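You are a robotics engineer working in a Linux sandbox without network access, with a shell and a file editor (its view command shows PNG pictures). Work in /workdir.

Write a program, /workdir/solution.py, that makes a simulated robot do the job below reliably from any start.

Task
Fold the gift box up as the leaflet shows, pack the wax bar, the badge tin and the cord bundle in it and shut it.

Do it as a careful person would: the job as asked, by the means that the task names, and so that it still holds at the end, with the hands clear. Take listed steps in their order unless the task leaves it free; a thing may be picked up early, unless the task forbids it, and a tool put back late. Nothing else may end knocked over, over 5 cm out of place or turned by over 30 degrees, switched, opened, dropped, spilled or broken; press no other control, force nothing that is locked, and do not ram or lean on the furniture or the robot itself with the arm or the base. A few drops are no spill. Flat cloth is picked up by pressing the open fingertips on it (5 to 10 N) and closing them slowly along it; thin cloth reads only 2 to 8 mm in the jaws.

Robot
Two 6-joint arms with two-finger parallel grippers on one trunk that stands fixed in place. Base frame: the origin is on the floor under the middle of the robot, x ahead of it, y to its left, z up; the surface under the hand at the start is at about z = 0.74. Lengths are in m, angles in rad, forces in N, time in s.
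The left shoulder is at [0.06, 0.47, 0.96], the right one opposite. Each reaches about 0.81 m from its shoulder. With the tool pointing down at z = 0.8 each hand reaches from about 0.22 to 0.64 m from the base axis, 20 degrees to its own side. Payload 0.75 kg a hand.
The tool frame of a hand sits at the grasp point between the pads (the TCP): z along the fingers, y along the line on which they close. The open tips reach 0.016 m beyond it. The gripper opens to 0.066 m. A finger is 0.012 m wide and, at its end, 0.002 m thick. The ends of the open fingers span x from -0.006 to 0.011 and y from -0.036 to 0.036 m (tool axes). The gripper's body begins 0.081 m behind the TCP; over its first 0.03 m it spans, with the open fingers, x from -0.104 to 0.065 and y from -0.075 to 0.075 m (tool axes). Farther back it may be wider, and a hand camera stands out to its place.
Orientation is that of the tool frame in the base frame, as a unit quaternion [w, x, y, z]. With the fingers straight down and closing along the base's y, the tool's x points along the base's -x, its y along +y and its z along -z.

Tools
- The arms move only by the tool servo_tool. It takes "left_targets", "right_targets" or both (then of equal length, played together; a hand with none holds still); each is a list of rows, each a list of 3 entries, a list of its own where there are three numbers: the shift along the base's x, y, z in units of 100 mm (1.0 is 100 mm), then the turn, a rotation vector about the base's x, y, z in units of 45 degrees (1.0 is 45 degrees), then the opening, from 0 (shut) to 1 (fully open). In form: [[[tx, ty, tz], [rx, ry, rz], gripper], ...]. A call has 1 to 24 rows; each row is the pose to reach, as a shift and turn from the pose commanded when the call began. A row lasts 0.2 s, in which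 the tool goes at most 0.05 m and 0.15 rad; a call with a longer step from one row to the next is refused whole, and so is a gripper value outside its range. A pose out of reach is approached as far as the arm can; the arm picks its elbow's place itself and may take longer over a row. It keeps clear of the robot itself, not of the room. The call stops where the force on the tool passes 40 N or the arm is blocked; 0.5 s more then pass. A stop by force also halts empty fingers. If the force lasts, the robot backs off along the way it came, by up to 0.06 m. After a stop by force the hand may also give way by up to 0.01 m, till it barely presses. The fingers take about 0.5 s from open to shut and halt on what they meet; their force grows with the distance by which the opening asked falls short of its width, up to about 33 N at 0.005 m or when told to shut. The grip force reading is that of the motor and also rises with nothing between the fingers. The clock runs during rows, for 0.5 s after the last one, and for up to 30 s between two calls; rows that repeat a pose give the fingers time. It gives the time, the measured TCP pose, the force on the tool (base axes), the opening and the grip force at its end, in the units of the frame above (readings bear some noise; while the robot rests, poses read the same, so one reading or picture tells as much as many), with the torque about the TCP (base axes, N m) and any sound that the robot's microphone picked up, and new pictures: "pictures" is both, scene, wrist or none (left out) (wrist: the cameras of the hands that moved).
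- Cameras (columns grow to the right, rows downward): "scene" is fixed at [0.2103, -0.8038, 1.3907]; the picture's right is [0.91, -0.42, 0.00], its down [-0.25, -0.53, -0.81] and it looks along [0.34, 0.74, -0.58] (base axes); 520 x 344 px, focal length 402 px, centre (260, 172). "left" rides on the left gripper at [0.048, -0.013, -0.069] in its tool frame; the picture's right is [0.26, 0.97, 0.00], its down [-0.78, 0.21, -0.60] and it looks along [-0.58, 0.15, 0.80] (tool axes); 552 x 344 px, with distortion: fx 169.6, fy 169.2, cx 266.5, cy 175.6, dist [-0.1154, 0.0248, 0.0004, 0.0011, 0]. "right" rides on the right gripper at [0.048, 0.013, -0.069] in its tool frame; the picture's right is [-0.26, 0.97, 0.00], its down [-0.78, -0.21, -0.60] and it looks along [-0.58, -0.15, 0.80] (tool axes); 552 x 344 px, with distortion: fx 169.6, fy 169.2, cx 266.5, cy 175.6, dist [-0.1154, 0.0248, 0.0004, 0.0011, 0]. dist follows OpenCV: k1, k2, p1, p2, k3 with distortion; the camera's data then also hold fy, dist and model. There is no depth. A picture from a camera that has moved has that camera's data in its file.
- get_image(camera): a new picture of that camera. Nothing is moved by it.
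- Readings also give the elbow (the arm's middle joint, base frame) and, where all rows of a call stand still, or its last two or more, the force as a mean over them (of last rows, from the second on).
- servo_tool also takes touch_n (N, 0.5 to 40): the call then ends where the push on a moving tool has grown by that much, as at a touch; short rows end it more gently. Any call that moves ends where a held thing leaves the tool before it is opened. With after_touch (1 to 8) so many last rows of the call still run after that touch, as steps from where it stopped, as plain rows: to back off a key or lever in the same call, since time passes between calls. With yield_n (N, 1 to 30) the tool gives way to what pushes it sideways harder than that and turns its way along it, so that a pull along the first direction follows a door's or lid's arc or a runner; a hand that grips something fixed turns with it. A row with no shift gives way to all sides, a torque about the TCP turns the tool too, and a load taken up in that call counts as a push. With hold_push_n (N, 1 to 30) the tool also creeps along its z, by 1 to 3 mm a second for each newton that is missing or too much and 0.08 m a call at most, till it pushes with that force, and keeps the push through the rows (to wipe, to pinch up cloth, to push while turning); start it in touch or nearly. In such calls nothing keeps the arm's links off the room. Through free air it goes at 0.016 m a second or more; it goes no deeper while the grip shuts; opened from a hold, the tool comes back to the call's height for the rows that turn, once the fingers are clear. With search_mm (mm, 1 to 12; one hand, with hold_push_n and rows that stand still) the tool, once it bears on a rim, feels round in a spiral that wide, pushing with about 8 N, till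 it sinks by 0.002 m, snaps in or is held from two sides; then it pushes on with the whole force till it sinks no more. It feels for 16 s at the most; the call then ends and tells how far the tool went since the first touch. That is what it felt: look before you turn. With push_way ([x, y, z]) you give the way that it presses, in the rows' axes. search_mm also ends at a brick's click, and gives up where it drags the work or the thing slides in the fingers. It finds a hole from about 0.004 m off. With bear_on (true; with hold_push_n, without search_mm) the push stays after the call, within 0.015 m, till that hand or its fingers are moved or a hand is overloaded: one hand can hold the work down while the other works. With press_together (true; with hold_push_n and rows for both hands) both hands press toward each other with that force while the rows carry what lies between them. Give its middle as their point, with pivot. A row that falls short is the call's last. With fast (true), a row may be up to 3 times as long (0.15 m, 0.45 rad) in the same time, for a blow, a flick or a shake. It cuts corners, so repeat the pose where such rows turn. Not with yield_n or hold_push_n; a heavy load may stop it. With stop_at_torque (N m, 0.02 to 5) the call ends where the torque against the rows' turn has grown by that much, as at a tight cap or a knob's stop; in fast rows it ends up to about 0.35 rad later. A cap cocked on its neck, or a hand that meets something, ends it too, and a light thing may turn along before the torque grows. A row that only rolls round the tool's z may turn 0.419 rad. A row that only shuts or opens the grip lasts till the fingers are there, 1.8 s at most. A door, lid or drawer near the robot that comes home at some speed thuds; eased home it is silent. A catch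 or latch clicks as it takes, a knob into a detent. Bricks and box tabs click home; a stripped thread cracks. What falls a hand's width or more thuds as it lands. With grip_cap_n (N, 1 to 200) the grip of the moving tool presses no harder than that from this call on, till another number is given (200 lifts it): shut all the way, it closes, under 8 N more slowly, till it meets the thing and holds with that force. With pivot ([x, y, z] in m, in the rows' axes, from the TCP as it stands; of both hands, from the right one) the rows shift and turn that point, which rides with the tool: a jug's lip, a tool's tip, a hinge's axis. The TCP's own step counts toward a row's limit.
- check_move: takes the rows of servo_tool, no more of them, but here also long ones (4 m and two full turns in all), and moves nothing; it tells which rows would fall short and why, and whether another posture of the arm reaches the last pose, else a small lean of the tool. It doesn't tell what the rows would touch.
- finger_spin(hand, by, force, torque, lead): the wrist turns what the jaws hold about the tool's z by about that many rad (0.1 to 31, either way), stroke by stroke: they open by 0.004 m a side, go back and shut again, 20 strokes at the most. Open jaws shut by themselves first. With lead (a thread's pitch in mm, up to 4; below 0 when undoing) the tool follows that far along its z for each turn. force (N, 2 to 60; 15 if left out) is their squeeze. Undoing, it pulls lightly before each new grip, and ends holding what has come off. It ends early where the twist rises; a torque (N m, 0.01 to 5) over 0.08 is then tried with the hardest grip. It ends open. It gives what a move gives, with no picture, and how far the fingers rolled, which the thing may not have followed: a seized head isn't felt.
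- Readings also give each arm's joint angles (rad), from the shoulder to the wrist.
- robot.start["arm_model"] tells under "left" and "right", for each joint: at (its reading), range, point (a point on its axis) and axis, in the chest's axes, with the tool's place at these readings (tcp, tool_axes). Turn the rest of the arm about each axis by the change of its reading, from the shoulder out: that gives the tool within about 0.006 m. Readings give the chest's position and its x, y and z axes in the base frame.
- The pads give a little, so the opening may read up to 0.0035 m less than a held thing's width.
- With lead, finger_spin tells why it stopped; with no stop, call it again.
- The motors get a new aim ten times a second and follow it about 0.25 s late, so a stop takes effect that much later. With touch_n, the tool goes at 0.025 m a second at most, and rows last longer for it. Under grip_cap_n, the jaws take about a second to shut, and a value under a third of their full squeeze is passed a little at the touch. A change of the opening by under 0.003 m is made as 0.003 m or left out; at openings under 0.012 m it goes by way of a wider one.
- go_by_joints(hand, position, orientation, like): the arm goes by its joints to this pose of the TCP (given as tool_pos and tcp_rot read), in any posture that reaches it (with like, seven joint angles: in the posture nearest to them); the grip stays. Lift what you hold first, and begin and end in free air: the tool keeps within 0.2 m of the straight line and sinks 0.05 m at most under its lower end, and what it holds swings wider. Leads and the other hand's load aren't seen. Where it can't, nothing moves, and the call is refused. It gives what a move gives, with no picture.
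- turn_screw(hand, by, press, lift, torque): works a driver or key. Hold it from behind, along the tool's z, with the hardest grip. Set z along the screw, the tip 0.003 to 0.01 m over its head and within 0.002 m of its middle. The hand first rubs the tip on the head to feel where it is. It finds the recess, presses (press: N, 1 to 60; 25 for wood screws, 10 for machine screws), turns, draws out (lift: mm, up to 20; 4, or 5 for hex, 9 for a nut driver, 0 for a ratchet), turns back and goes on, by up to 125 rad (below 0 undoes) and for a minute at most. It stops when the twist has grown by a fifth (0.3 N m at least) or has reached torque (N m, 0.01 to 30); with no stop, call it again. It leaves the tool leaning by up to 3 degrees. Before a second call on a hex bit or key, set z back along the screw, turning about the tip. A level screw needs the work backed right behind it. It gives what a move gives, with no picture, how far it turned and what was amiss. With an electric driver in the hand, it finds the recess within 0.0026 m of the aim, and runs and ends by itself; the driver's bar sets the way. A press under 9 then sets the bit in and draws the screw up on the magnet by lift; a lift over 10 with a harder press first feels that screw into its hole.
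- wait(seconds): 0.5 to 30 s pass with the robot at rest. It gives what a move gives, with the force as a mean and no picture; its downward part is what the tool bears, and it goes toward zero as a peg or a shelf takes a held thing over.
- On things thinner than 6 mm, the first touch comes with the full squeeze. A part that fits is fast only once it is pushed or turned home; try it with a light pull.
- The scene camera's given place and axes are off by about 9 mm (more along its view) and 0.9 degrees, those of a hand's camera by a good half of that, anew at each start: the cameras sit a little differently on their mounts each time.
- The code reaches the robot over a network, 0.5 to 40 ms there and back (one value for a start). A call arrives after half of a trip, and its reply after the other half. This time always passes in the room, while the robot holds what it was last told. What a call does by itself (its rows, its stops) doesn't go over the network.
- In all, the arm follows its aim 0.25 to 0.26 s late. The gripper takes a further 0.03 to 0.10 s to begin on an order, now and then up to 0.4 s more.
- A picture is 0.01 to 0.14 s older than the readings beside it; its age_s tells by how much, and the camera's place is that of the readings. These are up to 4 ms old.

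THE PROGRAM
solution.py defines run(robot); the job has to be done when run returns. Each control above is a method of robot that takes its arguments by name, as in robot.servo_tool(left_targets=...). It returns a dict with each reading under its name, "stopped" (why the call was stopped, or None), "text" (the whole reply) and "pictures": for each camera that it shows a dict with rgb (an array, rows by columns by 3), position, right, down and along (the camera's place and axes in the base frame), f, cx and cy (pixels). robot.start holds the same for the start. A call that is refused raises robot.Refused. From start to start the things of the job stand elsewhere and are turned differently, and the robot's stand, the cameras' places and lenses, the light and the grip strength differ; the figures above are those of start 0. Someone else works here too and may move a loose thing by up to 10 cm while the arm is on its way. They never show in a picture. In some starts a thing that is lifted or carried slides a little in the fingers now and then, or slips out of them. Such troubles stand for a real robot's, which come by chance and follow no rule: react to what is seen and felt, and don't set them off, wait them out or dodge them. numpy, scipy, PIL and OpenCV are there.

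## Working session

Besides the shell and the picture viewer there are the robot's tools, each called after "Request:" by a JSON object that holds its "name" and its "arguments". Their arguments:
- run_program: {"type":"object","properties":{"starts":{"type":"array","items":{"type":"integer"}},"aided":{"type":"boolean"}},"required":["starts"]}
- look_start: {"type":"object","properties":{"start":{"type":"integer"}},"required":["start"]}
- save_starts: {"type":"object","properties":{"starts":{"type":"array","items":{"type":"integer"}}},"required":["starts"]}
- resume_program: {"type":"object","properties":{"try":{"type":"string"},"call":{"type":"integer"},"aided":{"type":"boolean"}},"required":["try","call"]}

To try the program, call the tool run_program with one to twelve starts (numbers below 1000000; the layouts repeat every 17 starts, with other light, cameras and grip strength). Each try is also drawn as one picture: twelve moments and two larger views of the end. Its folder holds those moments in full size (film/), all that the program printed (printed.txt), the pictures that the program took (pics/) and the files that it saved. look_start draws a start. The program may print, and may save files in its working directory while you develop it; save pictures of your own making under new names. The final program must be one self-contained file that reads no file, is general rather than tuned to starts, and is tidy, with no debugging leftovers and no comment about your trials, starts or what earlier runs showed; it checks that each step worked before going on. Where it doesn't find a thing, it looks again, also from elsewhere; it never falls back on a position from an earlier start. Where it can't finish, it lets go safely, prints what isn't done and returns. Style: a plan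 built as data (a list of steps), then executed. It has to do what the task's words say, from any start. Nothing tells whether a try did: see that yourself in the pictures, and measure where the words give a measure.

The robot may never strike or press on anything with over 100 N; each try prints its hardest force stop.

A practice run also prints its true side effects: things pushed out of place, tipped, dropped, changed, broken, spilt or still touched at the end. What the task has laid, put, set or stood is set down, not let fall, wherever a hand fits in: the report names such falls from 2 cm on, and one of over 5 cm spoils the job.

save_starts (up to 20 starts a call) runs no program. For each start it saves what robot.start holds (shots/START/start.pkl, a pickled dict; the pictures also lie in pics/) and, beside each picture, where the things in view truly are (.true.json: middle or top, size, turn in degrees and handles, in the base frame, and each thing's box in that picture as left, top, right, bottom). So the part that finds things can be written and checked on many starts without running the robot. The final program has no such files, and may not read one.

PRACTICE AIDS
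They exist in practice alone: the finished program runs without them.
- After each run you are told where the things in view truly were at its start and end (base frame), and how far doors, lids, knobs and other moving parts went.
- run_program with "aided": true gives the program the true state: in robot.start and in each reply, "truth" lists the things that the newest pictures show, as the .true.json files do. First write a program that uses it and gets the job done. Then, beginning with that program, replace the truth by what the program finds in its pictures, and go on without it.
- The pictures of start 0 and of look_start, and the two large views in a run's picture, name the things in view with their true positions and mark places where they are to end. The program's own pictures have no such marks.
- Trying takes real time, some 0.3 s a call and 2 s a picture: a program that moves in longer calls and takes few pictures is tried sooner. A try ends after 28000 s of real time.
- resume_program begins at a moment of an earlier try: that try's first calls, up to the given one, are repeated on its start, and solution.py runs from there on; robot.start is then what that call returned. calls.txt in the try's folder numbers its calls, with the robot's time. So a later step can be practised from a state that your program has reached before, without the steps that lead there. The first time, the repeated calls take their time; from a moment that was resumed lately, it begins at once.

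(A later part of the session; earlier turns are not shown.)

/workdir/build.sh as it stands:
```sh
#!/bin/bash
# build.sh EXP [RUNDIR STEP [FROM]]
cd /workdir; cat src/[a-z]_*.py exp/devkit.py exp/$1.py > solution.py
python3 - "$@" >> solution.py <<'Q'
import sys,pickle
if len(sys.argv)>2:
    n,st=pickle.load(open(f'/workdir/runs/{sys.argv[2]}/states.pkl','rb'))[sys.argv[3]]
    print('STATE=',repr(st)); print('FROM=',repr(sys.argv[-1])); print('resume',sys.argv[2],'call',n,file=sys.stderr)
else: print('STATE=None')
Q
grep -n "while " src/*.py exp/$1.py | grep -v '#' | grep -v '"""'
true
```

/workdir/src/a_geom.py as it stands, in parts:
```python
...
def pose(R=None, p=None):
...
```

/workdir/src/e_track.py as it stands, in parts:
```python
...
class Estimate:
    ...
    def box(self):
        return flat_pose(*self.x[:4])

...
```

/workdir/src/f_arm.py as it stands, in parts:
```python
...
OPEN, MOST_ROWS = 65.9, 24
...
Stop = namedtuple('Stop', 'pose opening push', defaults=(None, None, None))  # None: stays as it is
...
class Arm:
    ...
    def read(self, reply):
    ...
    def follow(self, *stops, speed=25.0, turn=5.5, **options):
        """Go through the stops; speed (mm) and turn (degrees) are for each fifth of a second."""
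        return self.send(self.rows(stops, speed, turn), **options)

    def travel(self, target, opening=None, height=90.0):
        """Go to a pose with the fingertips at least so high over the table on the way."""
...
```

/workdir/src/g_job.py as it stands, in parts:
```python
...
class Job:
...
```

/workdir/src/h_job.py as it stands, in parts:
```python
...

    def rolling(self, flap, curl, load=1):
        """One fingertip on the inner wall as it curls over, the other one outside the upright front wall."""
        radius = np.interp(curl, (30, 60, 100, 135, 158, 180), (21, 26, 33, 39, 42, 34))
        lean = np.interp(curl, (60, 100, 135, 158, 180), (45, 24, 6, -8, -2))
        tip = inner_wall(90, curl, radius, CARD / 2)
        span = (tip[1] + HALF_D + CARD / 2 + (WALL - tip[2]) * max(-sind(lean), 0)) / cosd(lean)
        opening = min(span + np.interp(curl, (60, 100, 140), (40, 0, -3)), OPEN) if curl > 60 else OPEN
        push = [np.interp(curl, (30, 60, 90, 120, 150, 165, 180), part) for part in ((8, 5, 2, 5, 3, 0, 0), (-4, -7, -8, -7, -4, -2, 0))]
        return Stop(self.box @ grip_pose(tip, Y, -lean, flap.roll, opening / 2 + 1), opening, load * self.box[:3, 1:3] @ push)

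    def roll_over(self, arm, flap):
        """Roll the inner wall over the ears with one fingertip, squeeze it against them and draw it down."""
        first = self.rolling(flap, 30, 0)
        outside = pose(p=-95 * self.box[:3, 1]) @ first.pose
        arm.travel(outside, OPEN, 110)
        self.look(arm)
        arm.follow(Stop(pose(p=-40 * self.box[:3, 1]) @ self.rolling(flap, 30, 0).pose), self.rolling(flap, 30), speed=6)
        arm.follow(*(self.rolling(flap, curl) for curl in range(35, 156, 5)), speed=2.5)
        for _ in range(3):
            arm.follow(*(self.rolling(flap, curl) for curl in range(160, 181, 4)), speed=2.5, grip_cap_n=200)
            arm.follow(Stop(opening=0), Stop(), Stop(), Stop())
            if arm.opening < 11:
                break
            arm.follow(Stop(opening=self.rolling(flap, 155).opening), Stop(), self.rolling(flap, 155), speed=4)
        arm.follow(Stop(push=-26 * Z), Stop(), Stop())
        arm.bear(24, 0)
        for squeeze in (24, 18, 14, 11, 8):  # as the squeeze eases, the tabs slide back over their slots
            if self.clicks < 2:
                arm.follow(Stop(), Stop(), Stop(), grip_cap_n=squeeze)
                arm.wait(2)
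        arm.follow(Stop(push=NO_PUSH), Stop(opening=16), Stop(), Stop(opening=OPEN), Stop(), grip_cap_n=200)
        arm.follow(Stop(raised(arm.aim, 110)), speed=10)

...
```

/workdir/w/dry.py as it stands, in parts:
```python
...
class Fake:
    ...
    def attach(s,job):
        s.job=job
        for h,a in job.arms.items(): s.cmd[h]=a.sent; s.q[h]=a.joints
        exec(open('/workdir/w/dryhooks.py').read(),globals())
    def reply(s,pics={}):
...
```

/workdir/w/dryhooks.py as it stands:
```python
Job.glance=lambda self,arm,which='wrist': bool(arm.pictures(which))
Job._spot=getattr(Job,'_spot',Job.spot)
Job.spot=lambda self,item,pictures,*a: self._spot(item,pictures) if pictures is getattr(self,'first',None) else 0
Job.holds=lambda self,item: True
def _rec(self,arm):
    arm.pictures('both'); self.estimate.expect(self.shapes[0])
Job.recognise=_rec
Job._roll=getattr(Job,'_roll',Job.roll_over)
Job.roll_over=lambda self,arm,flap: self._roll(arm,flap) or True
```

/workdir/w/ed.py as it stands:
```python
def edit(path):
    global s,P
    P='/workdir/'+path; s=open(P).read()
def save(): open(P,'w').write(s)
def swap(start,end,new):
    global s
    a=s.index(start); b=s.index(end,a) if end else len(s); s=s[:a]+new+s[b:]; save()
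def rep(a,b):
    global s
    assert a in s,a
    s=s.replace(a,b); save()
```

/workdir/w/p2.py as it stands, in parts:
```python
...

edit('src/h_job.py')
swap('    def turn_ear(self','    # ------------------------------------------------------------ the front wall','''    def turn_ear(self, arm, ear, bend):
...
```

```bash
cd /workdir && cat > w/p3.py <<'EOF'
exec(open('w/ed.py').read())
edit('src/h_job.py')
swap("        first = self.rolling(flap, 30, 0)","        arm.follow(*(self.rolling(flap, curl) for curl in range(35","""        outside, near = (pose(p=-gap * self.box[:3, 1]) @ self.rolling(flap, 30).pose for gap in (95, 40))
        arm.travel(outside, OPEN, 110)
        arm.follow(Stop(near), self.rolling(flap, 30), speed=6)
""")
rep("def rolling(self, flap, curl, load=1):","def rolling(self, flap, curl):")
rep("opening, load * self.box[:3, 1:3] @ push)","opening, self.box[:3, 1:3] @ push)")
edit('w/dryhooks.py')
rep("Job.roll_over=lambda self,arm,flap: self._roll(arm,flap) or True","""Job.roll_over=lambda self,arm,flap: self._roll(arm,flap)
Job._rim=getattr(Job,'_rim',Job.press_rim)
Job.press_rim=lambda self,arm: (self._rim(arm),setattr(arm,'clicks',2))""")
EOF
python3 w/p3.py && ./build.sh all && timeout 560 python3 w/dry.py 3 > w/dry.txt; grep -E 'END|FAIL|close|Error' w/dry.txt; sed -n '/== latch/,/== wings/p' w/dry.txt | cut -c1-120 | head -50
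```

```text
END call 645 real 14s 
close: {('other', 216): 6, ('other', 270): 6, ('other', 622): 0}
== latch at call 303
#304 694s roll_over.travel l [0 -190 54] L45 e[0.0 0.0 0.0] F[0 0 0] w65.9/12 
#305 698s roll_over.follow l [0 -95 54] L45 e[0.0 -0.0 -0.0] F[0 -8 4] w65.9/12 
#307 706s roll_over.follow l [-0 -71 19] L6 e[-0.0 0.0 0.0] F[0 -2 3] w27.8/12 
#308 708s roll_over.follow l [-0 -78 19] L2 e[0.0 0.0 0.0] F[0 0 0] w7.8/12 
#309 709s roll_over.follow l [-0 -78 19] L2 e[0.0 0.0 0.0] F[0 0 0] w2.5/12 
#310 710s roll_over.follow l [-0 -78 19] L2 e[0.0 0.0 0.0] F[0 0 26] w2.5/12 
#311 711s roll_over.follow l [-0 -78 19] L2 e[0.0 0.0 0.0] F[0 0 26] w2.5/12 
#312 713s wait l [-0 -78 19] L2 e[0.0 0.0 0.0] F[0 0 26] w2.5/12 
#313 715s roll_over.follow l [-0 -78 19] L2 e[0.0 0.0 0.0] F[0 0 26] w2.5/12 
#314 717s wait l [-0 -78 19] L2 e[0.0 0.0 0.0] F[0 0 26] w2.5/12 
#315 718s roll_over.follow l [-0 -78 19] L2 e[0.0 0.0 0.0] F[0 0 26] w2.5/12 
#316 720s wait l [-0 -78 19] L2 e[0.0 0.0 0.0] F[0 0 26] w2.5/12 
#317 721s roll_over.follow l [-0 -78 19] L2 e[0.0 0.0 0.0] F[0 0 26] w2.5/12 
#318 723s wait l [-0 -78 19] L2 e[0.0 0.0 0.0] F[0 0 26] w2.5/12 
#319 724s roll_over.follow l [-0 -78 19] L2 e[0.0 0.0 0.0] F[0 0 26] w2.5/12 
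#320 726s wait l [-0 -78 19] L2 e[0.0 0.0 0.0] F[0 0 26] w2.5/12 
#321 728s roll_over.follow l [-0 -78 19] L2 e[0.0 0.0 0.0] F[0 0 0] w65.9/12 
#322 731s roll_over.follow l [-0 -78 129] L2 e[-0.0 0.0 0.0] F[0 0 0] w65.9/12 
#324 735s press_rim.travel l [-0 -76 100] L0 e[0.0 0.0 0.0] F[0 0 0] w65.9/12 
#326 738s press_rim.approach l [0 -76 60] L0 e[0.0 -0.0 0.0] F[0 0 0] w65.9/12 
#327 739s press_rim.press l [-0 -76 55] L0 e[0.0 0.0 0.0] F[0 0 20] w65.9/12 
#328 740s press_rim.bear l [-0 -76 55] L0 e[0.0 0.0 0.0] F[0 0 24] w65.9/12 
#329 745s wait l [-0 -76 55] L0 e[0.0 0.0 0.0] F[0 0 24] w65.9/12 
#330 746s press_rim.bear l [-0 -76 55] L0 e[0.0 -0.0 0.0] F[0 0 30] w65.9/12 
#331 751s wait l [-0 -76 55] L0 e[0.0 -0.0 0.0] F[0 0 30] w65.9/12 
#332 752s press_rim.lift_off l [-0 -76 125] L0 e[0.0 0.0 0.0] F[0 0 0] w65.9/12 
#334 755s latch_front.lift_off r [0 215 83] L0 e[0.0 0.0 0.0] F[0 0 0] w65.9/12 
== wings at call 334
```

Request:
{"name": "run_program", "arguments": {"starts": [0,1,2,3,5,6], "aided": true}}

```text
start 0: the program ran to its end; ended at 2167 s after 1033 calls; force stops 0; side effects: none; picture: runs/052_start0/film.png
truly, at the start (base frame, m): gift box middle [0.423, -0.214, 0.741], turned 26.0 degrees; wax bar middle [0.605, 0.078, 0.749], turned -110.0 degrees; gift box inside top [0.422, -0.213, 0.743], turned 26.0 degrees; badge tin middle [0.432, 0.215, 0.749], turned -55.0 degrees; cord bundle middle [0.718, 0.209, 0.749], turned 79.0 degrees; gift box back wall middle [0.376, -0.118, 0.741], turned to -0.0 degrees (shut 90.0, open 0.0); gift box right back ear middle [0.468, -0.074, 0.741], turned to 0.0 degrees (shut 90.0, open 0.0); gift box left back ear middle [0.284, -0.162, 0.741], turned to 0.0 degrees (shut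 90.0, open 0.0); gift box lid middle [0.332, -0.026, 0.741], turned to 0.0 degrees (shut 90.0, open 0.0); gift box right side middle [0.515, -0.17, 0.741], turned to -0.0 degrees (shut 90.0, open 0.0); gift box left side middle [0.33, -0.258, 0.741], turned to -0.0 degrees (shut 90.0, open 0.0); gift box right lid wing middle [0.414, 0.017, 0.741], turned to 0.0 degrees (shut 90.0, open 0.0); gift box left lid wing middle [0.248, -0.062, 0.741], turned to 0.0 degrees (shut 90.0, open 0.0); gift box front wall middle [0.469, -0.311, 0.741], turned to -0.0 degrees (shut 90.0, open 0.0); gift box right front ear middle [0.561, -0.267, 0.741], turned to -0.0 degrees (shut 90.0, open 0.0); gift box left front ear middle [0.377, -0.355, 0.741], turned to -0.0 degrees (shut 90.0, open 0.0)
truly, at the end (base frame, m): gift box middle [0.316, -0.036, 0.741], turned 176.0 degrees; wax bar middle [0.505, 0.138, 0.749], turned -90.0 degrees; gift box inside top [0.316, -0.037, 0.743], turned 176.0 degrees; badge tin middle [0.444, 0.323, 0.749], turned -83.0 degrees; cord bundle middle [0.545, 0.325, 0.749], turned 90.0 degrees; gift box lid flap middle [0.297, -0.342, 0.742], turned to 0.2 degrees (shut 90.0, open 0.0); gift box left lid wing middle [0.391, -0.253, 0.752], turned to 32.6 degrees (shut 90.0, open 0.0); gift box lid middle [0.303, -0.245, 0.742], turned to -0.1 degrees (shut 90.0, open 0.0); gift box right lid wing middle [0.211, -0.242, 0.742], turned to 0.4 degrees (shut 90.0, open 0.0); gift box back wall middle [0.309, -0.143, 0.742], turned to 0.1 degrees (shut 90.0, open 0.0); gift box left back ear middle [0.358, -0.12, 0.766], turned to 84.2 degrees (shut 90.0, open 0.0); gift box right back ear middle [0.263, -0.114, 0.767], turned to 83.8 degrees (shut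 90.0, open 0.0); gift box wall top middle [0.321, 0.043, 0.793], turned to 79.6 degrees (shut 90.0, open 0.0); gift box front wall middle [0.321, 0.046, 0.767], turned to 89.6 degrees (shut 90.0, open 0.0); gift box inner wall middle [0.32, 0.039, 0.769], turned to 99.5 degrees (shut 90.0, open 0.0); gift box left front ear middle [0.367, 0.04, 0.766], turned to 89.6 degrees (shut 90.0, open 0.0)
truly, parts that move: gift box back wall turns from 90 (shut) to 0 (open) degrees: -0 at the start, -2.3 to 3.8 on the way, 0.1 at the end; gift box right back ear turns from 90 (shut) to 0 (open) degrees: 0 at the start, -40.6 to 143.2 on the way, 83.8 at the end; gift box left back ear turns from 90 (shut) to 0 (open) degrees: 0 at the start, -25.5 to 144.1 on the way, 84.2 at the end; gift box lid turns from 90 (shut) to 0 (open) degrees: 0 at the start, -0.1 to 2 on the way, -0.1 at the end; gift box right side turns from 90 (shut) to 0 (open) degrees: -0 at the start, -0 to 151.4 on the way, 90 at the end; gift box left side turns from 90 (shut) to 0 (open) degrees: -0 at the start, -0 to 147 on the way, 91.5 at the end; gift box right lid wing turns from 90 (shut) to 0 (open) degrees: 0 at the start, 0 to 0.4 on the way, 0.4 at the end; gift box left lid wing turns from 90 (shut) to 0 (open) degrees: 0 at the start, 0 to 58.7 on the way, 32.6 at the end
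FAILED Trouble('gave up: stand the wings of the lid up') [('<lambda>', 2039), ('_do', 2037)]
END call 1033 real 1765s back=0 be+=84 be-=84 lid=-0 s+=90 s-=92 w+=0 w-=33 front=90 fe+=90 fe-=90 rim=80 inner=100 flap=0

start 1: the program ran to its end; ended at 3351 s after 1441 calls; force stops 0; side effects: none; picture: runs/052_start1/film.png
truly, at the start (base frame, m): gift box middle [0.537, -0.285, 0.741], turned -167.0 degrees; wax bar middle [0.542, 0.015, 0.749], turned 114.0 degrees; gift box inside top [0.537, -0.287, 0.743], turned -167.0 degrees; badge tin middle [0.385, 0.133, 0.749], turned -59.0 degrees; cord bundle middle [0.522, 0.12, 0.749], turned -1.0 degrees; gift box right front ear middle [0.414, -0.203, 0.741], turned to -0.0 degrees (shut 90.0, open 0.0); gift box inner wall middle [0.501, -0.125, 0.741], turned to 0.0 degrees (shut 90.0, open 0.0); gift box right side middle [0.437, -0.308, 0.741], turned to -0.0 degrees (shut 90.0, open 0.0); gift box wall top middle [0.507, -0.152, 0.741], turned to -0.0 degrees (shut 90.0, open 0.0); gift box front wall middle [0.513, -0.181, 0.741], turned to -0.0 degrees (shut 90.0, open 0.0); gift box right back ear middle [0.46, -0.412, 0.741], turned to 0.0 degrees (shut 90.0, open 0.0); gift box back wall middle [0.56, -0.39, 0.741], turned to -0.0 degrees (shut 90.0, open 0.0); gift box left front ear middle [0.613, -0.158, 0.741], turned to -0.0 degrees (shut 90.0, open 0.0); gift box left side middle [0.636, -0.263, 0.741], turned to -0.0 degrees (shut 90.0, open 0.0)
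truly, at the end (base frame, m): gift box middle [0.284, 0.057, 0.742], turned -174.0 degrees; wax bar middle [0.516, 0.217, 0.749], turned 89.0 degrees; gift box inside top [0.284, 0.056, 0.743], turned -174.0 degrees; badge tin middle [0.443, 0.315, 0.749], turned -115.0 degrees; cord bundle middle [0.542, 0.315, 0.749], turned 90.0 degrees; gift box lid flap middle [0.314, -0.248, 0.742], turned to 0.2 degrees (shut 90.0, open 0.0); gift box wall top middle [0.276, 0.135, 0.793], turned to 86.5 degrees (shut 90.0, open 0.0); gift box front wall middle [0.276, 0.139, 0.767], turned to 89.4 degrees (shut 90.0, open 0.0); gift box lid middle [0.304, -0.151, 0.741], turned to 0.0 degrees (shut 90.0, open 0.0); gift box inner wall middle [0.277, 0.132, 0.768], turned to 92.7 degrees (shut 90.0, open 0.0); gift box left lid wing middle [0.396, -0.145, 0.742], turned to 0.2 degrees (shut 90.0, open 0.0); gift box right lid wing middle [0.213, -0.163, 0.742], turned to 0.1 degrees (shut 90.0, open 0.0); gift box left side middle [0.36, 0.065, 0.767], turned to 90.0 degrees (shut 90.0, open 0.0); gift box back wall middle [0.294, -0.05, 0.742], turned to -0.0 degrees (shut 90.0, open 0.0); gift box right side middle [0.208, 0.05, 0.767], turned to 89.5 degrees (shut 90.0, open 0.0); gift box left back ear middle [0.34, -0.019, 0.767], turned to 83.6 degrees (shut 90.0, open 0.0)
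truly, parts that move: gift box right front ear turns from 90 (shut) to 0 (open) degrees: -0 at the start, -28.1 to 155 on the way, 89.6 at the end; gift box inner wall turns from 90 (shut) to 0 (open) degrees: 0 at the start, 0 to 109.9 on the way, 92.7 at the end; gift box right side turns from 90 (shut) to 0 (open) degrees: -0 at the start, -0 to 148.5 on the way, 89.5 at the end; gift box wall top turns from 90 (shut) to 0 (open) degrees: -0 at the start, -0.2 to 96.6 on the way, 86.5 at the end; gift box front wall turns from 90 (shut) to 0 (open) degrees: -0 at the start, -1 to 90.6 on the way, 89.4 at the end; gift box right back ear turns from 90 (shut) to 0 (open) degrees: 0 at the start, -28.6 to 143.2 on the way, 83 at the end; gift box back wall turns from 90 (shut) to 0 (open) degrees: -0 at the start, -0.9 to 3.6 on the way, -0 at the end; gift box left front ear turns from 90 (shut) to 0 (open) degrees: -0 at the start, -64.9 to 155.1 on the way, 89.6 at the end
FAILED Trouble('gave up: roll the inner wall over till its tabs click') [('<lambda>', 2039), ('_do', 2037)]
END call 1441 real 4158s fe+=90 inner=93 s+=90 rim=86 front=89 be+=83 back=-0 fe-=90 s-=90 be-=84 lid=0 w+=0 flap=0 w-=0

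start 2: the program ran to its end; ended at 1848 s after 831 calls; force stops 0; side effects: none; picture: runs/052_start2/film.png
truly, at the start (base frame, m): gift box middle [0.399, -0.073, 0.741], turned 178.0 degrees; wax bar middle [0.434, 0.276, 0.749], turned -179.0 degrees; gift box inside top [0.399, -0.075, 0.743], turned 178.0 degrees; badge tin middle [0.579, 0.126, 0.749], turned 38.0 degrees; cord bundle middle [0.547, 0.277, 0.749], turned -89.0 degrees; gift box right side middle [0.297, -0.07, 0.741], turned to -0.0 degrees (shut 90.0, open 0.0); gift box inner wall middle [0.403, 0.092, 0.741], turned to 0.0 degrees (shut 90.0, open 0.0); gift box right front ear middle [0.3, 0.037, 0.741], turned to -0.0 degrees (shut 90.0, open 0.0); gift box front wall middle [0.402, 0.034, 0.741], turned to -0.0 degrees (shut 90.0, open 0.0); gift box right back ear middle [0.294, -0.177, 0.741], turned to 0.0 degrees (shut 90.0, open 0.0); gift box back wall middle [0.396, -0.18, 0.741], turned to -0.0 degrees (shut 90.0, open 0.0); gift box wall top middle [0.403, 0.063, 0.741], turned to -0.0 degrees (shut 90.0, open 0.0); gift box left side middle [0.501, -0.076, 0.741], turned to -0.0 degrees (shut 90.0, open 0.0); gift box left front ear middle [0.504, 0.032, 0.741], turned to -0.0 degrees (shut 90.0, open 0.0); gift box left back ear middle [0.498, -0.182, 0.741], turned to 0.0 degrees (shut 90.0, open 0.0); gift box right lid wing middle [0.301, -0.283, 0.741], turned to 0.0 degrees (shut 90.0, open 0.0)
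truly, at the end (base frame, m): gift box inside top [0.332, 0.001, 0.743], turned -179.0 degrees; gift box wall top middle [0.331, 0.082, 0.793], turned to 79.5 degrees (shut 90.0, open 0.0); gift box front wall middle [0.331, 0.085, 0.767], turned to 89.5 degrees (shut 90.0, open 0.0); gift box back wall middle [0.333, -0.08, 0.767], turned to 87.5 degrees (shut 90.0, open 0.0); gift box inner wall middle [0.331, 0.078, 0.769], turned to 99.6 degrees (shut 90.0, open 0.0); gift box lid flap middle [0.331, 0.073, 0.77], turned to 86.6 degrees (shut 90.0, open 0.0); gift box lid middle [0.332, -0.004, 0.792], turned to 93.1 degrees (shut 90.0, open 0.0); gift box right lid wing middle [0.259, -0.002, 0.772], turned to 88.0 degrees (shut 90.0, open 0.0); gift box right side middle [0.255, 0.002, 0.767], turned to 89.6 degrees (shut 90.0, open 0.0); gift box left side middle [0.408, 0.004, 0.767], turned to 89.6 degrees (shut 90.0, open 0.0)
truly, parts that move: gift box right side turns from 90 (shut) to 0 (open) degrees: -0 at the start, -0 to 148.2 on the way, 89.6 at the end; gift box inner wall turns from 90 (shut) to 0 (open) degrees: 0 at the start, 0 to 110.9 on the way, 99.6 at the end; gift box right front ear turns from 90 (shut) to 0 (open) degrees: -0 at the start, -27.8 to 155.1 on the way, 89.6 at the end; gift box front wall turns from 90 (shut) to 0 (open) degrees: -0 at the start, -2.2 to 90.6 on the way, 89.5 at the end; gift box right back ear turns from 90 (shut) to 0 (open) degrees: 0 at the start, -27.8 to 142.7 on the way, 89.6 at the end; gift box back wall turns from 90 (shut) to 0 (open) degrees: -0 at the start, -1.8 to 90.5 on the way, 87.5 at the end; gift box wall top turns from 90 (shut) to 0 (open) degrees: -0 at the start, -0.2 to 96.2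 on the way, 79.5 at the end; gift box left side turns from 90 (shut) to 0 (open) degrees: -0 at the start, -0 to 148.3 on the way, 89.6 at the end
#831 snap | 332,3,-179 
END call 831 real 1864s s+=90 inner=100 fe+=90 front=90 be+=90 back=88 rim=80 s-=90 fe-=90 be-=90 w+=88 lid=93 w-=90 flap=87

start 3: the program ran to its end; ended at 3165 s after 1292 calls; force stops 0; side effects: none; picture: runs/052_start3/film.png
truly, at the start (base frame, m): gift box middle [0.429, -0.108, 0.741], turned -167.0 degrees; wax bar middle [0.587, 0.271, 0.749], turned 76.0 degrees; gift box inside top [0.43, -0.11, 0.743], turned -167.0 degrees; badge tin middle [0.638, 0.165, 0.749], turned 11.0 degrees; cord bundle middle [0.559, 0.081, 0.749], turned -19.0 degrees; gift box right side middle [0.33, -0.13, 0.741], turned to -0.0 degrees (shut 90.0, open 0.0); gift box right back ear middle [0.353, -0.234, 0.741], turned to 0.0 degrees (shut 90.0, open 0.0); gift box right front ear middle [0.306, -0.025, 0.741], turned to -0.0 degrees (shut 90.0, open 0.0); gift box back wall middle [0.453, -0.213, 0.741], turned to -0.0 degrees (shut 90.0, open 0.0); gift box front wall middle [0.406, -0.003, 0.741], turned to -0.0 degrees (shut 90.0, open 0.0); gift box wall top middle [0.399, 0.025, 0.741], turned to -0.0 degrees (shut 90.0, open 0.0); gift box inner wall middle [0.393, 0.053, 0.741], turned to 0.0 degrees (shut 90.0, open 0.0); gift box right lid wing middle [0.386, -0.335, 0.741], turned to 0.0 degrees (shut 90.0, open 0.0); gift box left side middle [0.529, -0.086, 0.741], turned to -0.0 degrees (shut 90.0, open 0.0); gift box lid middle [0.475, -0.312, 0.741], turned to 0.0 degrees (shut 90.0, open 0.0); gift box left back ear middle [0.552, -0.19, 0.741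], turned to 0.0 degrees (shut 90.0, open 0.0)
truly, at the end (base frame, m): gift box middle [0.275, 0.058, 0.742], turned -173.0 degrees; wax bar middle [0.444, 0.323, 0.749], turned 90.0 degrees; gift box inside top [0.275, 0.056, 0.743], turned -173.0 degrees; badge tin middle [0.519, 0.219, 0.749], turned -36.0 degrees; cord bundle middle [0.544, 0.325, 0.749], turned 90.0 degrees; gift box lid flap middle [0.313, -0.247, 0.742], turned to 0.1 degrees (shut 90.0, open 0.0); gift box wall top middle [0.265, 0.136, 0.792], turned to 92.3 degrees (shut 90.0, open 0.0); gift box lid middle [0.301, -0.15, 0.741], turned to 0.3 degrees (shut 90.0, open 0.0); gift box front wall middle [0.265, 0.139, 0.767], turned to 89.4 degrees (shut 90.0, open 0.0); gift box left lid wing middle [0.392, -0.142, 0.742], turned to 0.2 degrees (shut 90.0, open 0.0); gift box inner wall middle [0.265, 0.132, 0.767], turned to 86.9 degrees (shut 90.0, open 0.0); gift box right lid wing middle [0.21, -0.165, 0.742], turned to 0.2 degrees (shut 90.0, open 0.0); gift box left side middle [0.351, 0.067, 0.767], turned to 89.5 degrees (shut 90.0, open 0.0); gift box back wall middle [0.288, -0.049, 0.742], turned to -0.4 degrees (shut 90.0, open 0.0); gift box left back ear middle [0.333, -0.017, 0.768], turned to 83.4 degrees (shut 90.0, open 0.0); gift box right side middle [0.199, 0.048, 0.767], turned to 89.5 degrees (shut 90.0, open 0.0)
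truly, parts that move: gift box right side turns from 90 (shut) to 0 (open) degrees: -0 at the start, -0 to 148.6 on the way, 89.5 at the end; gift box right back ear turns from 90 (shut) to 0 (open) degrees: 0 at the start, -29.2 to 142.8 on the way, 82.9 at the end; gift box right front ear turns from 90 (shut) to 0 (open) degrees: -0 at the start, -28.7 to 155.5 on the way, 89.6 at the end; gift box back wall turns from 90 (shut) to 0 (open) degrees: -0 at the start, -2.6 to 3.4 on the way, -0.4 at the end; gift box front wall turns from 90 (shut) to 0 (open) degrees: -0 at the start, -1.2 to 90.6 on the way, 89.4 at the end; gift box wall top turns from 90 (shut) to 0 (open) degrees: -0 at the start, -0.6 to 94.2 on the way, 92.3 at the end; gift box inner wall turns from 90 (shut) to 0 (open) degrees: 0 at the start, 0 to 104.1 on the way, 86.9 at the end; gift box right lid wing turns from 90 (shut) to 0 (open) degrees: 0 at the start, 0 to 0.2 on the way, 0.2 at the end
FAILED Trouble('gave up: roll the inner wall over till its tabs click') [('<lambda>', 2039), ('_do', 2037)]
END call 1292 real 3937s s+=90 be+=83 fe+=90 back=-0 front=89 rim=92 inner=87 w+=0 s-=90 lid=0 be-=83 w-=0 flap=0 fe-=90

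start 5: the program ran to its end; ended at 3083 s after 1198 calls; force stops 0; side effects: none; picture: runs/052_start5/film.png
truly, at the start (base frame, m): gift box middle [0.433, -0.045, 0.741], turned -159.0 degrees; wax bar middle [0.582, 0.168, 0.749], turned -73.0 degrees; gift box inside top [0.434, -0.047, 0.743], turned -159.0 degrees; badge tin middle [0.663, 0.242, 0.749], turned 155.0 degrees; cord bundle middle [0.347, 0.214, 0.749], turned -53.0 degrees; gift box right side middle [0.338, -0.082, 0.741], turned to -0.0 degrees (shut 90.0, open 0.0); gift box right front ear middle [0.299, 0.018, 0.741], turned to -0.0 degrees (shut 90.0, open 0.0); gift box right back ear middle [0.376, -0.182, 0.741], turned to 0.0 degrees (shut 90.0, open 0.0); gift box front wall middle [0.394, 0.055, 0.741], turned to -0.0 degrees (shut 90.0, open 0.0); gift box back wall middle [0.472, -0.146, 0.741], turned to -0.0 degrees (shut 90.0, open 0.0); gift box wall top middle [0.384, 0.082, 0.741], turned to -0.0 degrees (shut 90.0, open 0.0); gift box inner wall middle [0.374, 0.108, 0.741], turned to 0.0 degrees (shut 90.0, open 0.0); gift box left side middle [0.528, -0.009, 0.741], turned to -0.0 degrees (shut 90.0, open 0.0); gift box left front ear middle [0.49, 0.092, 0.741], turned to -0.0 degrees (shut 90.0, open 0.0); gift box right lid wing middle [0.424, -0.277, 0.741], turned to 0.0 degrees (shut 90.0, open 0.0); gift box left back ear middle [0.567, -0.108, 0.741], turned to 0.0 degrees (shut 90.0, open 0.0)
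truly, at the end (base frame, m): gift box middle [0.309, 0.018, 0.742], turned -174.0 degrees; wax bar middle [0.503, 0.128, 0.749], turned -91.0 degrees; gift box inside top [0.309, 0.017, 0.743], turned -174.0 degrees; badge tin middle [0.544, 0.313, 0.749], turned 89.0 degrees; cord bundle middle [0.444, 0.314, 0.749], turned -91.0 degrees; gift box lid flap middle [0.339, -0.287, 0.742], turned to 0.2 degrees (shut 90.0, open 0.0); gift box lid middle [0.329, -0.19, 0.741], turned to 0.1 degrees (shut 90.0, open 0.0); gift box right lid wing middle [0.238, -0.202, 0.742], turned to 0.2 degrees (shut 90.0, open 0.0); gift box left lid wing middle [0.421, -0.184, 0.742], turned to 0.3 degrees (shut 90.0, open 0.0); gift box wall top middle [0.302, 0.096, 0.792], turned to 93.2 degrees (shut 90.0, open 0.0); gift box left front ear middle [0.349, 0.101, 0.767], turned to 89.6 degrees (shut 90.0, open 0.0); gift box front wall middle [0.301, 0.1, 0.767], turned to 89.5 degrees (shut 90.0, open 0.0); gift box inner wall middle [0.302, 0.093, 0.767], turned to 86.0 degrees (shut 90.0, open 0.0); gift box back wall middle [0.32, -0.089, 0.742], turned to -0.2 degrees (shut 90.0, open 0.0); gift box right back ear middle [0.269, -0.068, 0.767], turned to 82.7 degrees (shut 90.0, open 0.0); gift box left back ear middle [0.365, -0.058, 0.767], turned to 83.2 degrees (shut 90.0, open 0.0)
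truly, parts that move: gift box right side turns from 90 (shut) to 0 (open) degrees: -0 at the start, -0 to 149.9 on the way, 89.6 at the end; gift box right front ear turns from 90 (shut) to 0 (open) degrees: -0 at the start, -33.7 to 155.7 on the way, 89.6 at the end; gift box right back ear turns from 90 (shut) to 0 (open) degrees: 0 at the start, -34.1 to 142.9 on the way, 82.7 at the end; gift box front wall turns from 90 (shut) to 0 (open) degrees: -0 at the start, -1 to 90.6 on the way, 89.5 at the end; gift box back wall turns from 90 (shut) to 0 (open) degrees: -0 at the start, -2.6 to 3.5 on the way, -0.2 at the end; gift box wall top turns from 90 (shut) to 0 (open) degrees: -0 at the start, -0.2 to 96.6 on the way, 93.2 at the end; gift box inner wall turns from 90 (shut) to 0 (open) degrees: 0 at the start, 0 to 110.5 on the way, 86 at the end; gift box left side turns from 90 (shut) to 0 (open) degrees: -0 at the start, -0 to 149.4 on the way, 89.6 at the end
FAILED Trouble('gave up: roll the inner wall over till its tabs click') [('<lambda>', 2039), ('_do', 2037)]
END call 1198 real 3915s s+=90 fe+=90 be+=83 front=90 back=-0 rim=93 inner=86 s-=90 fe-=90 w+=0 be-=83 lid=0 w-=0 flap=0

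start 6: the program ran to its end; ended at 1283 s after 679 calls; force stops 0; side effects: none; picture: runs/052_start6/film.png
truly, at the start (base frame, m): gift box middle [0.464, -0.199, 0.741], turned -162.0 degrees; wax bar middle [0.6, 0.045, 0.749], turned 42.0 degrees; gift box inside top [0.465, -0.2, 0.743], turned -162.0 degrees; badge tin middle [0.47, 0.078, 0.749], turned 171.0 degrees; cord bundle middle [0.649, -0.109, 0.749], turned -67.0 degrees; gift box inner wall middle [0.413, -0.042, 0.741], turned to 0.0 degrees (shut 90.0, open 0.0); gift box wall top middle [0.422, -0.069, 0.741], turned to -0.0 degrees (shut 90.0, open 0.0); gift box right side middle [0.367, -0.23, 0.741], turned to -0.0 degrees (shut 90.0, open 0.0); gift box right back ear middle [0.4, -0.332, 0.741], turned to 0.0 degrees (shut 90.0, open 0.0); gift box front wall middle [0.431, -0.097, 0.741], turned to -0.0 degrees (shut 90.0, open 0.0); gift box back wall middle [0.497, -0.301, 0.741], turned to -0.0 degrees (shut 90.0, open 0.0); gift box right front ear middle [0.334, -0.128, 0.741], turned to -0.0 degrees (shut 90.0, open 0.0); gift box left front ear middle [0.528, -0.065, 0.741], turned to -0.0 degrees (shut 90.0, open 0.0); gift box left side middle [0.562, -0.167, 0.741], turned to -0.0 degrees (shut 90.0, open 0.0); gift box right lid wing middle [0.443, -0.429, 0.741], turned to 0.0 degrees (shut 90.0, open 0.0); gift box left back ear middle [0.594, -0.269, 0.741], turned to 0.0 degrees (shut 90.0, open 0.0)
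truly, at the end (base frame, m): gift box middle [0.339, -0.015, 0.742], turned 180.0 degrees; wax bar middle [0.544, 0.322, 0.749], turned 91.0 degrees; gift box inside top [0.339, -0.017, 0.743], turned 180.0 degrees; badge tin middle [0.444, 0.322, 0.749], turned 119.0 degrees; cord bundle middle [0.522, 0.221, 0.749], turned -90.0 degrees; gift box lid flap middle [0.338, -0.322, 0.742], turned to 0.1 degrees (shut 90.0, open 0.0); gift box lid middle [0.338, -0.224, 0.741], turned to 0.0 degrees (shut 90.0, open 0.0); gift box right lid wing middle [0.247, -0.227, 0.742], turned to 0.1 degrees (shut 90.0, open 0.0); gift box left lid wing middle [0.43, -0.228, 0.742], turned to 0.1 degrees (shut 90.0, open 0.0); gift box inner wall middle [0.34, 0.146, 0.755], turned to 30.6 degrees (shut 90.0, open 0.0); gift box wall top middle [0.34, 0.121, 0.742], turned to 1.3 degrees (shut 90.0, open 0.0); gift box back wall middle [0.339, -0.122, 0.742], turned to -0.0 degrees (shut 90.0, open 0.0); gift box right back ear middle [0.291, -0.096, 0.766], turned to 83.7 degrees (shut 90.0, open 0.0); gift box left back ear middle [0.387, -0.096, 0.767], turned to 84.2 degrees (shut 90.0, open 0.0); gift box right front ear middle [0.25, 0.09, 0.767], turned to -27.3 degrees (shut 90.0, open 0.0); gift box front wall middle [0.34, 0.092, 0.742], turned to -0.0 degrees (shut 90.0, open 0.0)
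truly, parts that move: gift box inner wall turns from 90 (shut) to 0 (open) degrees: 0 at the start, 0 to 56.6 on the way, 30.6 at the end; gift box wall top turns from 90 (shut) to 0 (open) degrees: -0 at the start, -0.2 to 13.9 on the way, 1.3 at the end; gift box right side turns from 90 (shut) to 0 (open) degrees: -0 at the start, -0 to 157.5 on the way, 91.2 at the end; gift box right back ear turns from 90 (shut) to 0 (open) degrees: 0 at the start, -61.5 to 142.8 on the way, 83.7 at the end; gift box front wall turns from 90 (shut) to 0 (open) degrees: -0 at the start, -1.4 to 0.2 on the way, -0 at the end; gift box back wall turns from 90 (shut) to 0 (open) degrees: -0 at the start, -0.3 to 0.2 on the way, -0 at the end; gift box right front ear turns from 90 (shut) to 0 (open) degrees: -0 at the start, -61.1 to -0 on the way, -27.3 at the end; gift box left front ear turns from 90 (shut) to 0 (open) degrees: -0 at the start, -37.4 to 0.1 on the way, -17.1 at the end
FAILED Trouble('gave up: turn the front ears in') [('<lambda>', 2039), ('_do', 2037)]
END call 679 real 1256s inner=31 rim=1 s+=91 be+=84 front=-0 back=-0 fe+=-27 fe-=-17 s-=90 w+=0 be-=84 lid=0 w-=0 flap=0
```

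View /workdir/runs/052_start2/film.png

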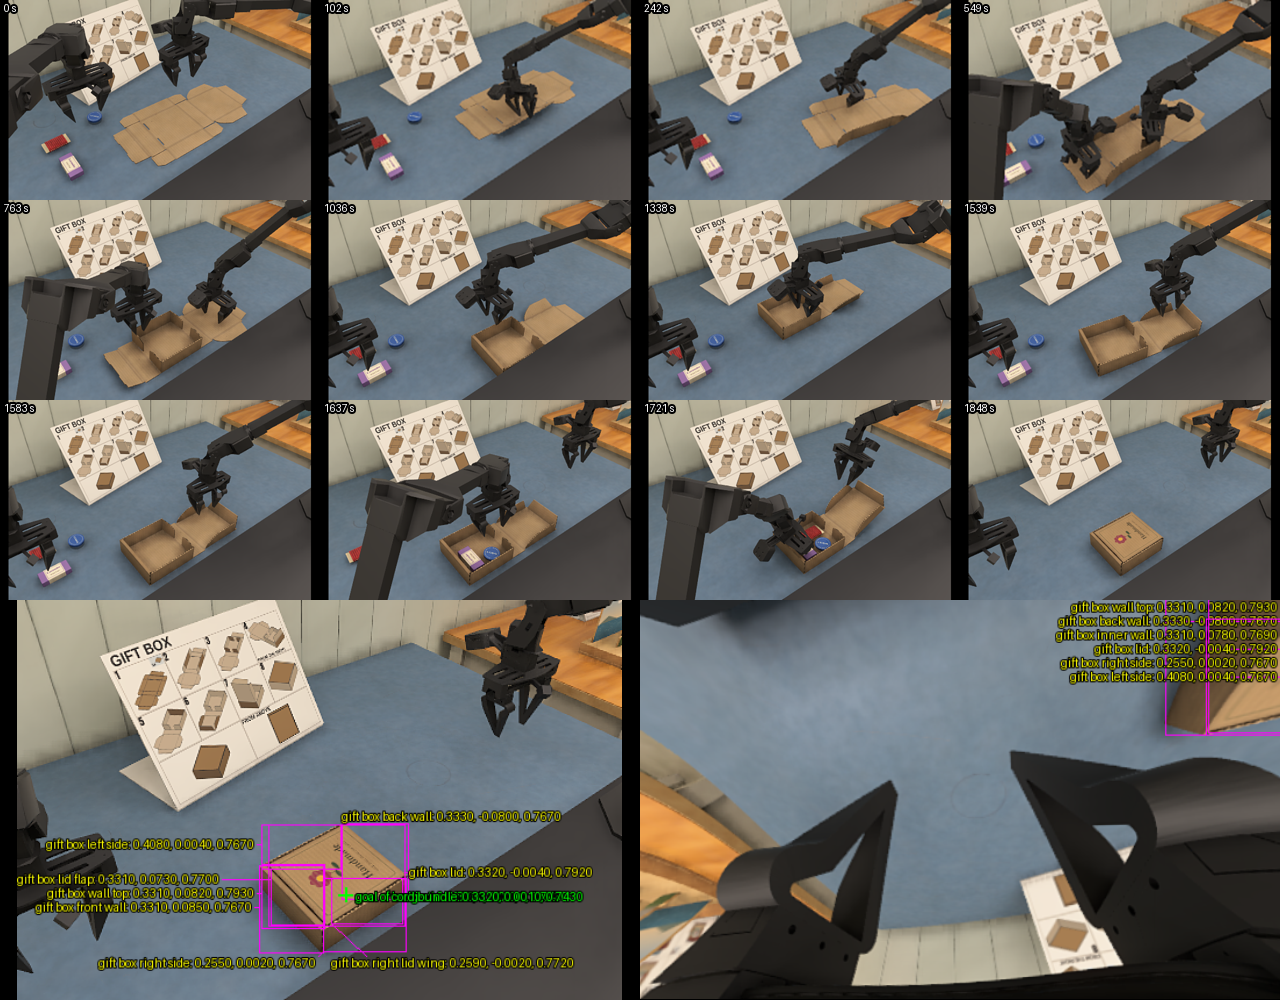

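```bash
cd /workdir; sed -n '/== latch/,$p' runs/052_start3/log.txt | sed 's/\.follow//' | cut -c1-190 | head -48
```

```text
== latch at call 364
#365 814s roll_over.travel l [-0 -192 54] L45 e[-0.1 -2.0 0.3] F[-1 -0 1] w66.0/0 | 348,-7,-179 s-=89.2 lid=0.1
#366 818s roll_over l [2 -95 53] L45 e[2.3 -0.3 -1.1] F[4 -6 3] w65.7/0 | 348,-7,-179 tilt1 z0 back=0.5 front=90.5 rim=5.2 inner=28.9
#369 828s roll_over l [-2 -71 20] L6 e[-2.2 -0.3 1.9] F[-1 2 1] w27.3/3 | 348,-7,-179 s+=89.7 front=88.9 rim=94.2 inner=59.6 s-=89.7 fe-=89.8
#370 831s roll_over l [-2 -77 27] L1 e[-2.3 0.8 8.3] F[-2 6 -4] w8.7/10 | 349,-8,-179 tilt1 z4 fe+=89.6 front=89.7 rim=76.2 inner=104.1 s-=88.9 lid=1.3
#371 837s roll_over l [-2 -78 28] L1 e[-2.4 0.2 8.8] F[-3 4 -3] w8.7/10 | 349,-7,-179 tilt2 z4 
#372 838s roll_over l [-0 -83 22] L2 e[-0.2 -5.2 3.1] F[-1 2 10] w9.0/11 | 347,-3,-179 s+=88.7 rim=78.5 inner=101.9 lid=-0.0
#373 839s roll_over.bear l [-0 -83 22] L2 e[-0.2 -5.2 2.8] F[-1 3 15] w9.0/11 | 347,-3,-179 rim=80.2 inner=100.2 heard: click, click
#374 840s roll_over.bear l [-0 -83 22] L2 e[-0.2 -5.2 2.7] F[-0 2 21] w8.4/30 | 347,-3,-179 
#375 843s roll_over l [-1 -83 24] L2 e[-0.6 -4.6 5.0] F[0 0 -3] w66.0/0 | 347,-2,-179 rim=79.6 inner=99.4
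#376 846s roll_over l [-4 -82 133] L2 e[-3.5 -3.5 4.3] F[0 -1 -3] w66.0/0 | 347,-2,-179 back=-0.0
#377 refind ok moved[-1.9  7.2 -0.1] err[-4.9 -0.1 -1. ] front=94(90) rim=39(80) inner=42(99) fe-=90(90) be-=83(84)
#379 861s roll_over.travel l [1 -189 54] L45 e[1.1 0.9 -0.0] F[-1 1 2] w66.0/0 | 347,-2,-179 
#380 865s roll_over l [5 -92 53] L45 e[5.1 3.0 -0.8] F[3 -3 3] w66.0/0 | 347,-2,-179 
#382 874s roll_over l [2 -70 16] L6 e[2.4 0.8 -2.6] F[3 -6 2] w28.2/0 | 347,-4,-179 
#383 876s roll_over l [-1 -77 19] L2 e[-0.8 1.0 -0.2] F[-4 8 0] w8.7/18 | 347,-1,-179 inner=100.5
#384 877s roll_over l [-1 -77 19] L2 e[-0.5 1.0 0.6] F[-2 5 -0] w8.7/18 | 347,-1,-179 
#385 879s roll_over l [-0 -78 19] L2 e[-0.0 0.5 -0.2] F[-1 3 10] w8.7/18 | 346,0,-179 
#386 880s roll_over.bear l [-0 -78 19] L2 e[-0.0 0.5 -0.2] F[-2 2 16] w8.7/17 | 346,0,-179 
#387 880s roll_over.bear l [-0 -78 19] L2 e[-0.0 0.5 -0.2] F[-2 3 22] w8.7/18 | 346,0,-179 
#388 882s roll_over l [-0 -78 18] L2 e[-0.0 0.4 -0.3] F[-4 6 22] w8.4/22 | 346,0,-179 
#389 884s wait l [-0 -78 18] L2 e[-0.0 0.5 -0.3] F[-4 7 22] w8.4/22 | 346,0,-179 
#390 885s roll_over l [-0 -78 18] L2 e[-0.0 0.5 -0.3] F[-4 6 22] w8.4/22 | 346,0,-179 
#391 888s wait l [0 -78 18] L2 e[0.1 0.5 -0.3] F[-4 6 23] w8.4/22 | 346,0,-179 
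#392 889s roll_over l [0 -78 18] L2 e[0.1 0.5 -0.3] F[-4 6 22] w8.4/23 | 346,0,-179 
#393 891s wait l [0 -78 18] L2 e[0.1 0.4 -0.3] F[-3 6 22] w8.4/22 | 346,0,-179 
#394 892s roll_over l [0 -78 18] L2 e[0.1 0.4 -0.3] F[-4 4 22] w8.4/22 | 346,0,-179 
#395 895s wait l [0 -78 18] L2 e[0.1 0.4 -0.3] F[-4 5 23] w8.4/22 | 346,0,-179 
#396 896s roll_over l [0 -78 18] L2 e[0.1 0.4 -0.3] F[-3 4 22] w8.4/22 | 346,0,-179 
#397 899s wait l [0 -78 18] L2 e[0.2 0.4 -0.3] F[-2 3 22] w8.4/22 | 346,0,-179 
#398 901s roll_over l [1 -80 18] L2 e[1.0 -1.7 -0.3] F[-3 4 -3] w66.0/0 | 346,0,-179 inner=99.6
#399 904s roll_over l [-0 -80 127] L2 e[-0.5 -1.5 -1.8] F[-1 -0 -4] w66.0/0 | 346,0,-179 
#400 refind ok moved[-1.6  2.   0.1] err[-5.4 -0.2 -0.9] front=94(90) rim=39(79) inner=42(100)
#401 919s roll_over.travel l [0 -190 55] L45 e[0.1 -0.2 1.5] F[-2 1 3] w66.0/0 | 346,0,-179 
#402 923s roll_over l [5 -91 52] L45 e[5.1 3.4 -2.5] F[4 -3 2] w66.0/0 | 346,0,-179 
#404 931s roll_over l [3 -70 14] L6 e[3.1 0.6 -4.5] F[4 -7 1] w29.1/0 | 346,-1,-179 
#405 933s roll_over l [2 -75 17] L2 e[1.6 3.7 -1.4] F[-4 8 -4] w9.0/7 | 346,-1,-179 tilt1 z0 inner=100.7
#406 934s roll_over l [2 -75 18] L2 e[1.7 3.7 -0.7] F[-4 7 -3] w8.4/30 | 346,-1,-179 tilt1 z2 
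#407 936s roll_over l [3 -78 16] L2 e[3.1 0.4 -3.0] F[-3 7 10] w8.4/30 | 344,2,-179 front=90.4 inner=101.2
#408 937s roll_over.bear l [3 -78 16] L1 e[3.1 0.4 -3.0] F[-5 6 17] w8.4/30 | 344,2,-179 
#409 937s roll_over.bear l [3 -78 16] L2 e[3.1 0.3 -3.0] F[-4 6 18] w8.4/30 | 344,2,-179 
#410 938s roll_over.bear l [3 -78 16] L1 e[3.1 0.4 -3.0] F[-4 6 25] w8.4/30 | 344,2,-179 
#411 939s roll_over l [3 -78 16] L1 e[3.1 0.3 -3.0] F[-3 6 24] w8.4/30 | 344,2,-179 
#412 942s wait l [3 -78 16] L1 e[3.1 0.3 -3.0] F[-3 5 25] w8.4/30 | 344,2,-179 
#413 943s roll_over l [3 -78 16] L2 e[3.1 0.2 -3.0] F[0 1 22] w8.7/19 | 344,2,-179 
#414 945s wait l [3 -78 16] L2 e[3.2 0.1 -3.0] F[-0 1 22] w8.7/18 | 344,2,-179 
#415 946s roll_over l [3 -78 15] L2 e[3.2 -0.2 -3.8] F[-3 5 21] w8.7/15 | 344,2,-179 
#416 949s wait l [3 -78 15] L2 e[3.3 -0.3 -4.2] F[-3 5 21] w8.7/15 | 344,2,-179 
```

```bash
cd /workdir && ls w/*.py w/*.sh | tr '\n' ' '; for s in 0 1 2 5; do echo "-- $s"; sed -n '/== latch/,/== wings/p' runs/052_start$s/log.txt | grep -E "refind|click|press_rim.press|roll over|roll the" | head -7 | cut -c1-170; done; sed -n '/== frontears/,/== latch/p' runs/052_start3/log.txt | grep -E "look [lrs]|refind" | cut -c1-150
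```

```text
w/acts.py w/all.py w/cam.py w/ctx.sh w/dev.py w/dry.py w/dryhooks.py w/e.py w/ed.py w/f1.py w/f2.py w/fake0.py w/gen10.py w/geo.py w/lg.sh w/mont.py w/p1.py w/p2.py w/p3.py w/r1.py w/r2.py w/refit.py w/show.py w/t1.py w/t10.py w/t11.py w/t12.py w/t13.py w/t14.py w/t15.py w/t16.py w/t17.py w/t2.py w/t20.py w/t21.py w/t22.py w/t23.py w/t3.py w/t30.py w/t4.py w/t40.py w/t41.py w/t5.py w/t6.py w/t7.py w/t8.py w/t9.py w/v.py -- 0
#378 840s wait l [-0 -82 20] L2 e[-0.2 -4.1 0.7] F[-3 5 22] w8.6/20 | 337,-1,180 rim=79.9 inner=100.5 heard: click, click
#381 refind ok moved[-2.2  6.4  0. ] err[2.7 3.3 0. ] front=93(90) rim=80(80) inner=99(100) fe+=89(90) s-=90(89) fe-=89(90) be-=82(84)
-- 1
#500 1001s roll_over.bear l [-4 -80 25] L1 e[-4.1 -2.2 6.5] F[-3 5 21] w8.3/31 | 345,-4,-180  heard: click, click
#504 refind ok moved[-3.7  5.8  0.7] err[-3.4  2.4  0.4] front=95(90) rim=55(80) inner=54(99) s+=88(89) be-=83(84)
#527 refind ok moved[-2.1  6.8 -0.1] err[-2.5  1.2  0.3] front=93(90) rim=53(80) inner=37(99) s+=89(89) fe+=88(90) s-=93(90) fe-=87(90) be-=81(84)
#550 refind ok moved[-3.7  7.  -0.7] err[-2.2  1.2 -0.4] front=93(90) rim=54(80) inner=36(99) be-=81(84)
#573 refind ok moved[-4.3  6.5  0. ] err[-3.5  1.7 -0.4] front=93(90) rim=55(80) inner=53(100) be-=80(84)
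#595 refind ok moved[-3.2  6.9 -0.1] err[-3.7  1.6 -0.5] front=93(90) rim=80(79) inner=99(100) s-=91(90) fe-=89(90) be-=81(84)
#599 1259s press_rim.press l [1 -77 54] L0 e[0.6 -0.8 -1.3] F[0 2 17] w65.9/0 | 330,26,180 inner=97.0 rim=82.1
-- 2
#378 834s roll_over.bear l [-2 -78 18] L1 e[-1.8 -0.1 -0.6] F[-4 3 18] w9.0/14 | 337,-2,180 inner=100.3 rim=80.1 heard: click, click
#382 refind ok moved[-0.3  2.1 -0.2] err[ 4.2 -0.1 -0.4] front=93(90) rim=80(79) inner=99(100) fe+=89(90) s-=91(89) fe-=89(90)
-- 5
#355 825s roll_over.bear l [-3 -79 18] L1 e[-2.8 -0.8 -1.0] F[-6 6 22] w8.1/33 | 341,-7,-179 rim=80.2 inner=100.2 heard: click, click
#358 refind ok moved[-1.1  2.2 -0. ] err[ 0.5  1.9 -0.5] front=95(90) rim=55(80) inner=54(99)
#382 refind ok moved[-2.2  0.5  0.3] err[ 0.2  1.3 -0.2] front=95(90) rim=55(79) inner=54(100)
#406 refind ok moved[-2.6  1.4  0.5] err[-0.4  0.7  0.3] front=95(90) rim=55(80) inner=54(100)
#430 refind ok moved[-1.4  0.5  0.2] err[ 0.2  0.2 -0.5] front=95(90) rim=55(80) inner=54(99)
#454 refind ok moved[-0.3  0.   0. ] err[-0.1  0.3 -0.5] front=94(90) rim=55(79) inner=54(100)
#477 refind ok moved[-1.4 -0.   0.3] err[-0.5 -0.7 -0.2] front=94(90) rim=80(79) inner=99(100)
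#320 look r 159/8/2 moved[0.8 0.4 0.3] err[-6.5 -0.2  0.1] rim=10(1) inner=11(22)
#326 look l 68/10/3 moved[ 0.7 -0.1 -0. ] err[-5.8 -0.2  0. ] rim=10(1) inner=12(22) fe+=-12(-13)
#335 look s 244/20/0 moved[-0.7 -0.9  0.1] err[-5.6 -1.2 -0.8] rim=10(1) inner=12(22)
#335 look l 103/1/14 moved[ 1.  -0.3 -0.1] err[-4.6 -1.4 -1. ] rim=10(1) inner=11(22) s+=91(89)
#337 look l 140/2/2 moved[ 1.2 -0.7 -0.1] err[-3.4 -2.2 -1.1] rim=10(1) inner=12(22)
#346 look s 243/0/0 moved[-1.2  0.8  0.1] err[-4.6 -1.3 -0.9] rim=10(1) inner=12(22)
#346 look l 79/1/1 moved[ 1.7 -0.4  0. ] err[-2.9 -1.8 -0.9] rim=10(1) inner=12(22) fe-=93(91)
#350 look r 137/0/2 moved[-1.2  0.2 -0.1] err[-4.1 -1.5 -0. ] rim=10(1) inner=12(22)
#354 look l 67/-0/0 moved[0. 0. 0.] err[-4.1 -1.5  0. ] rim=9(1) inner=12(22)
#364 refind ok moved[-0.9  0.1  0.1] err[-4.  -2.4 -0.9] front=50(51) rim=8(-1) inner=9(19)
```

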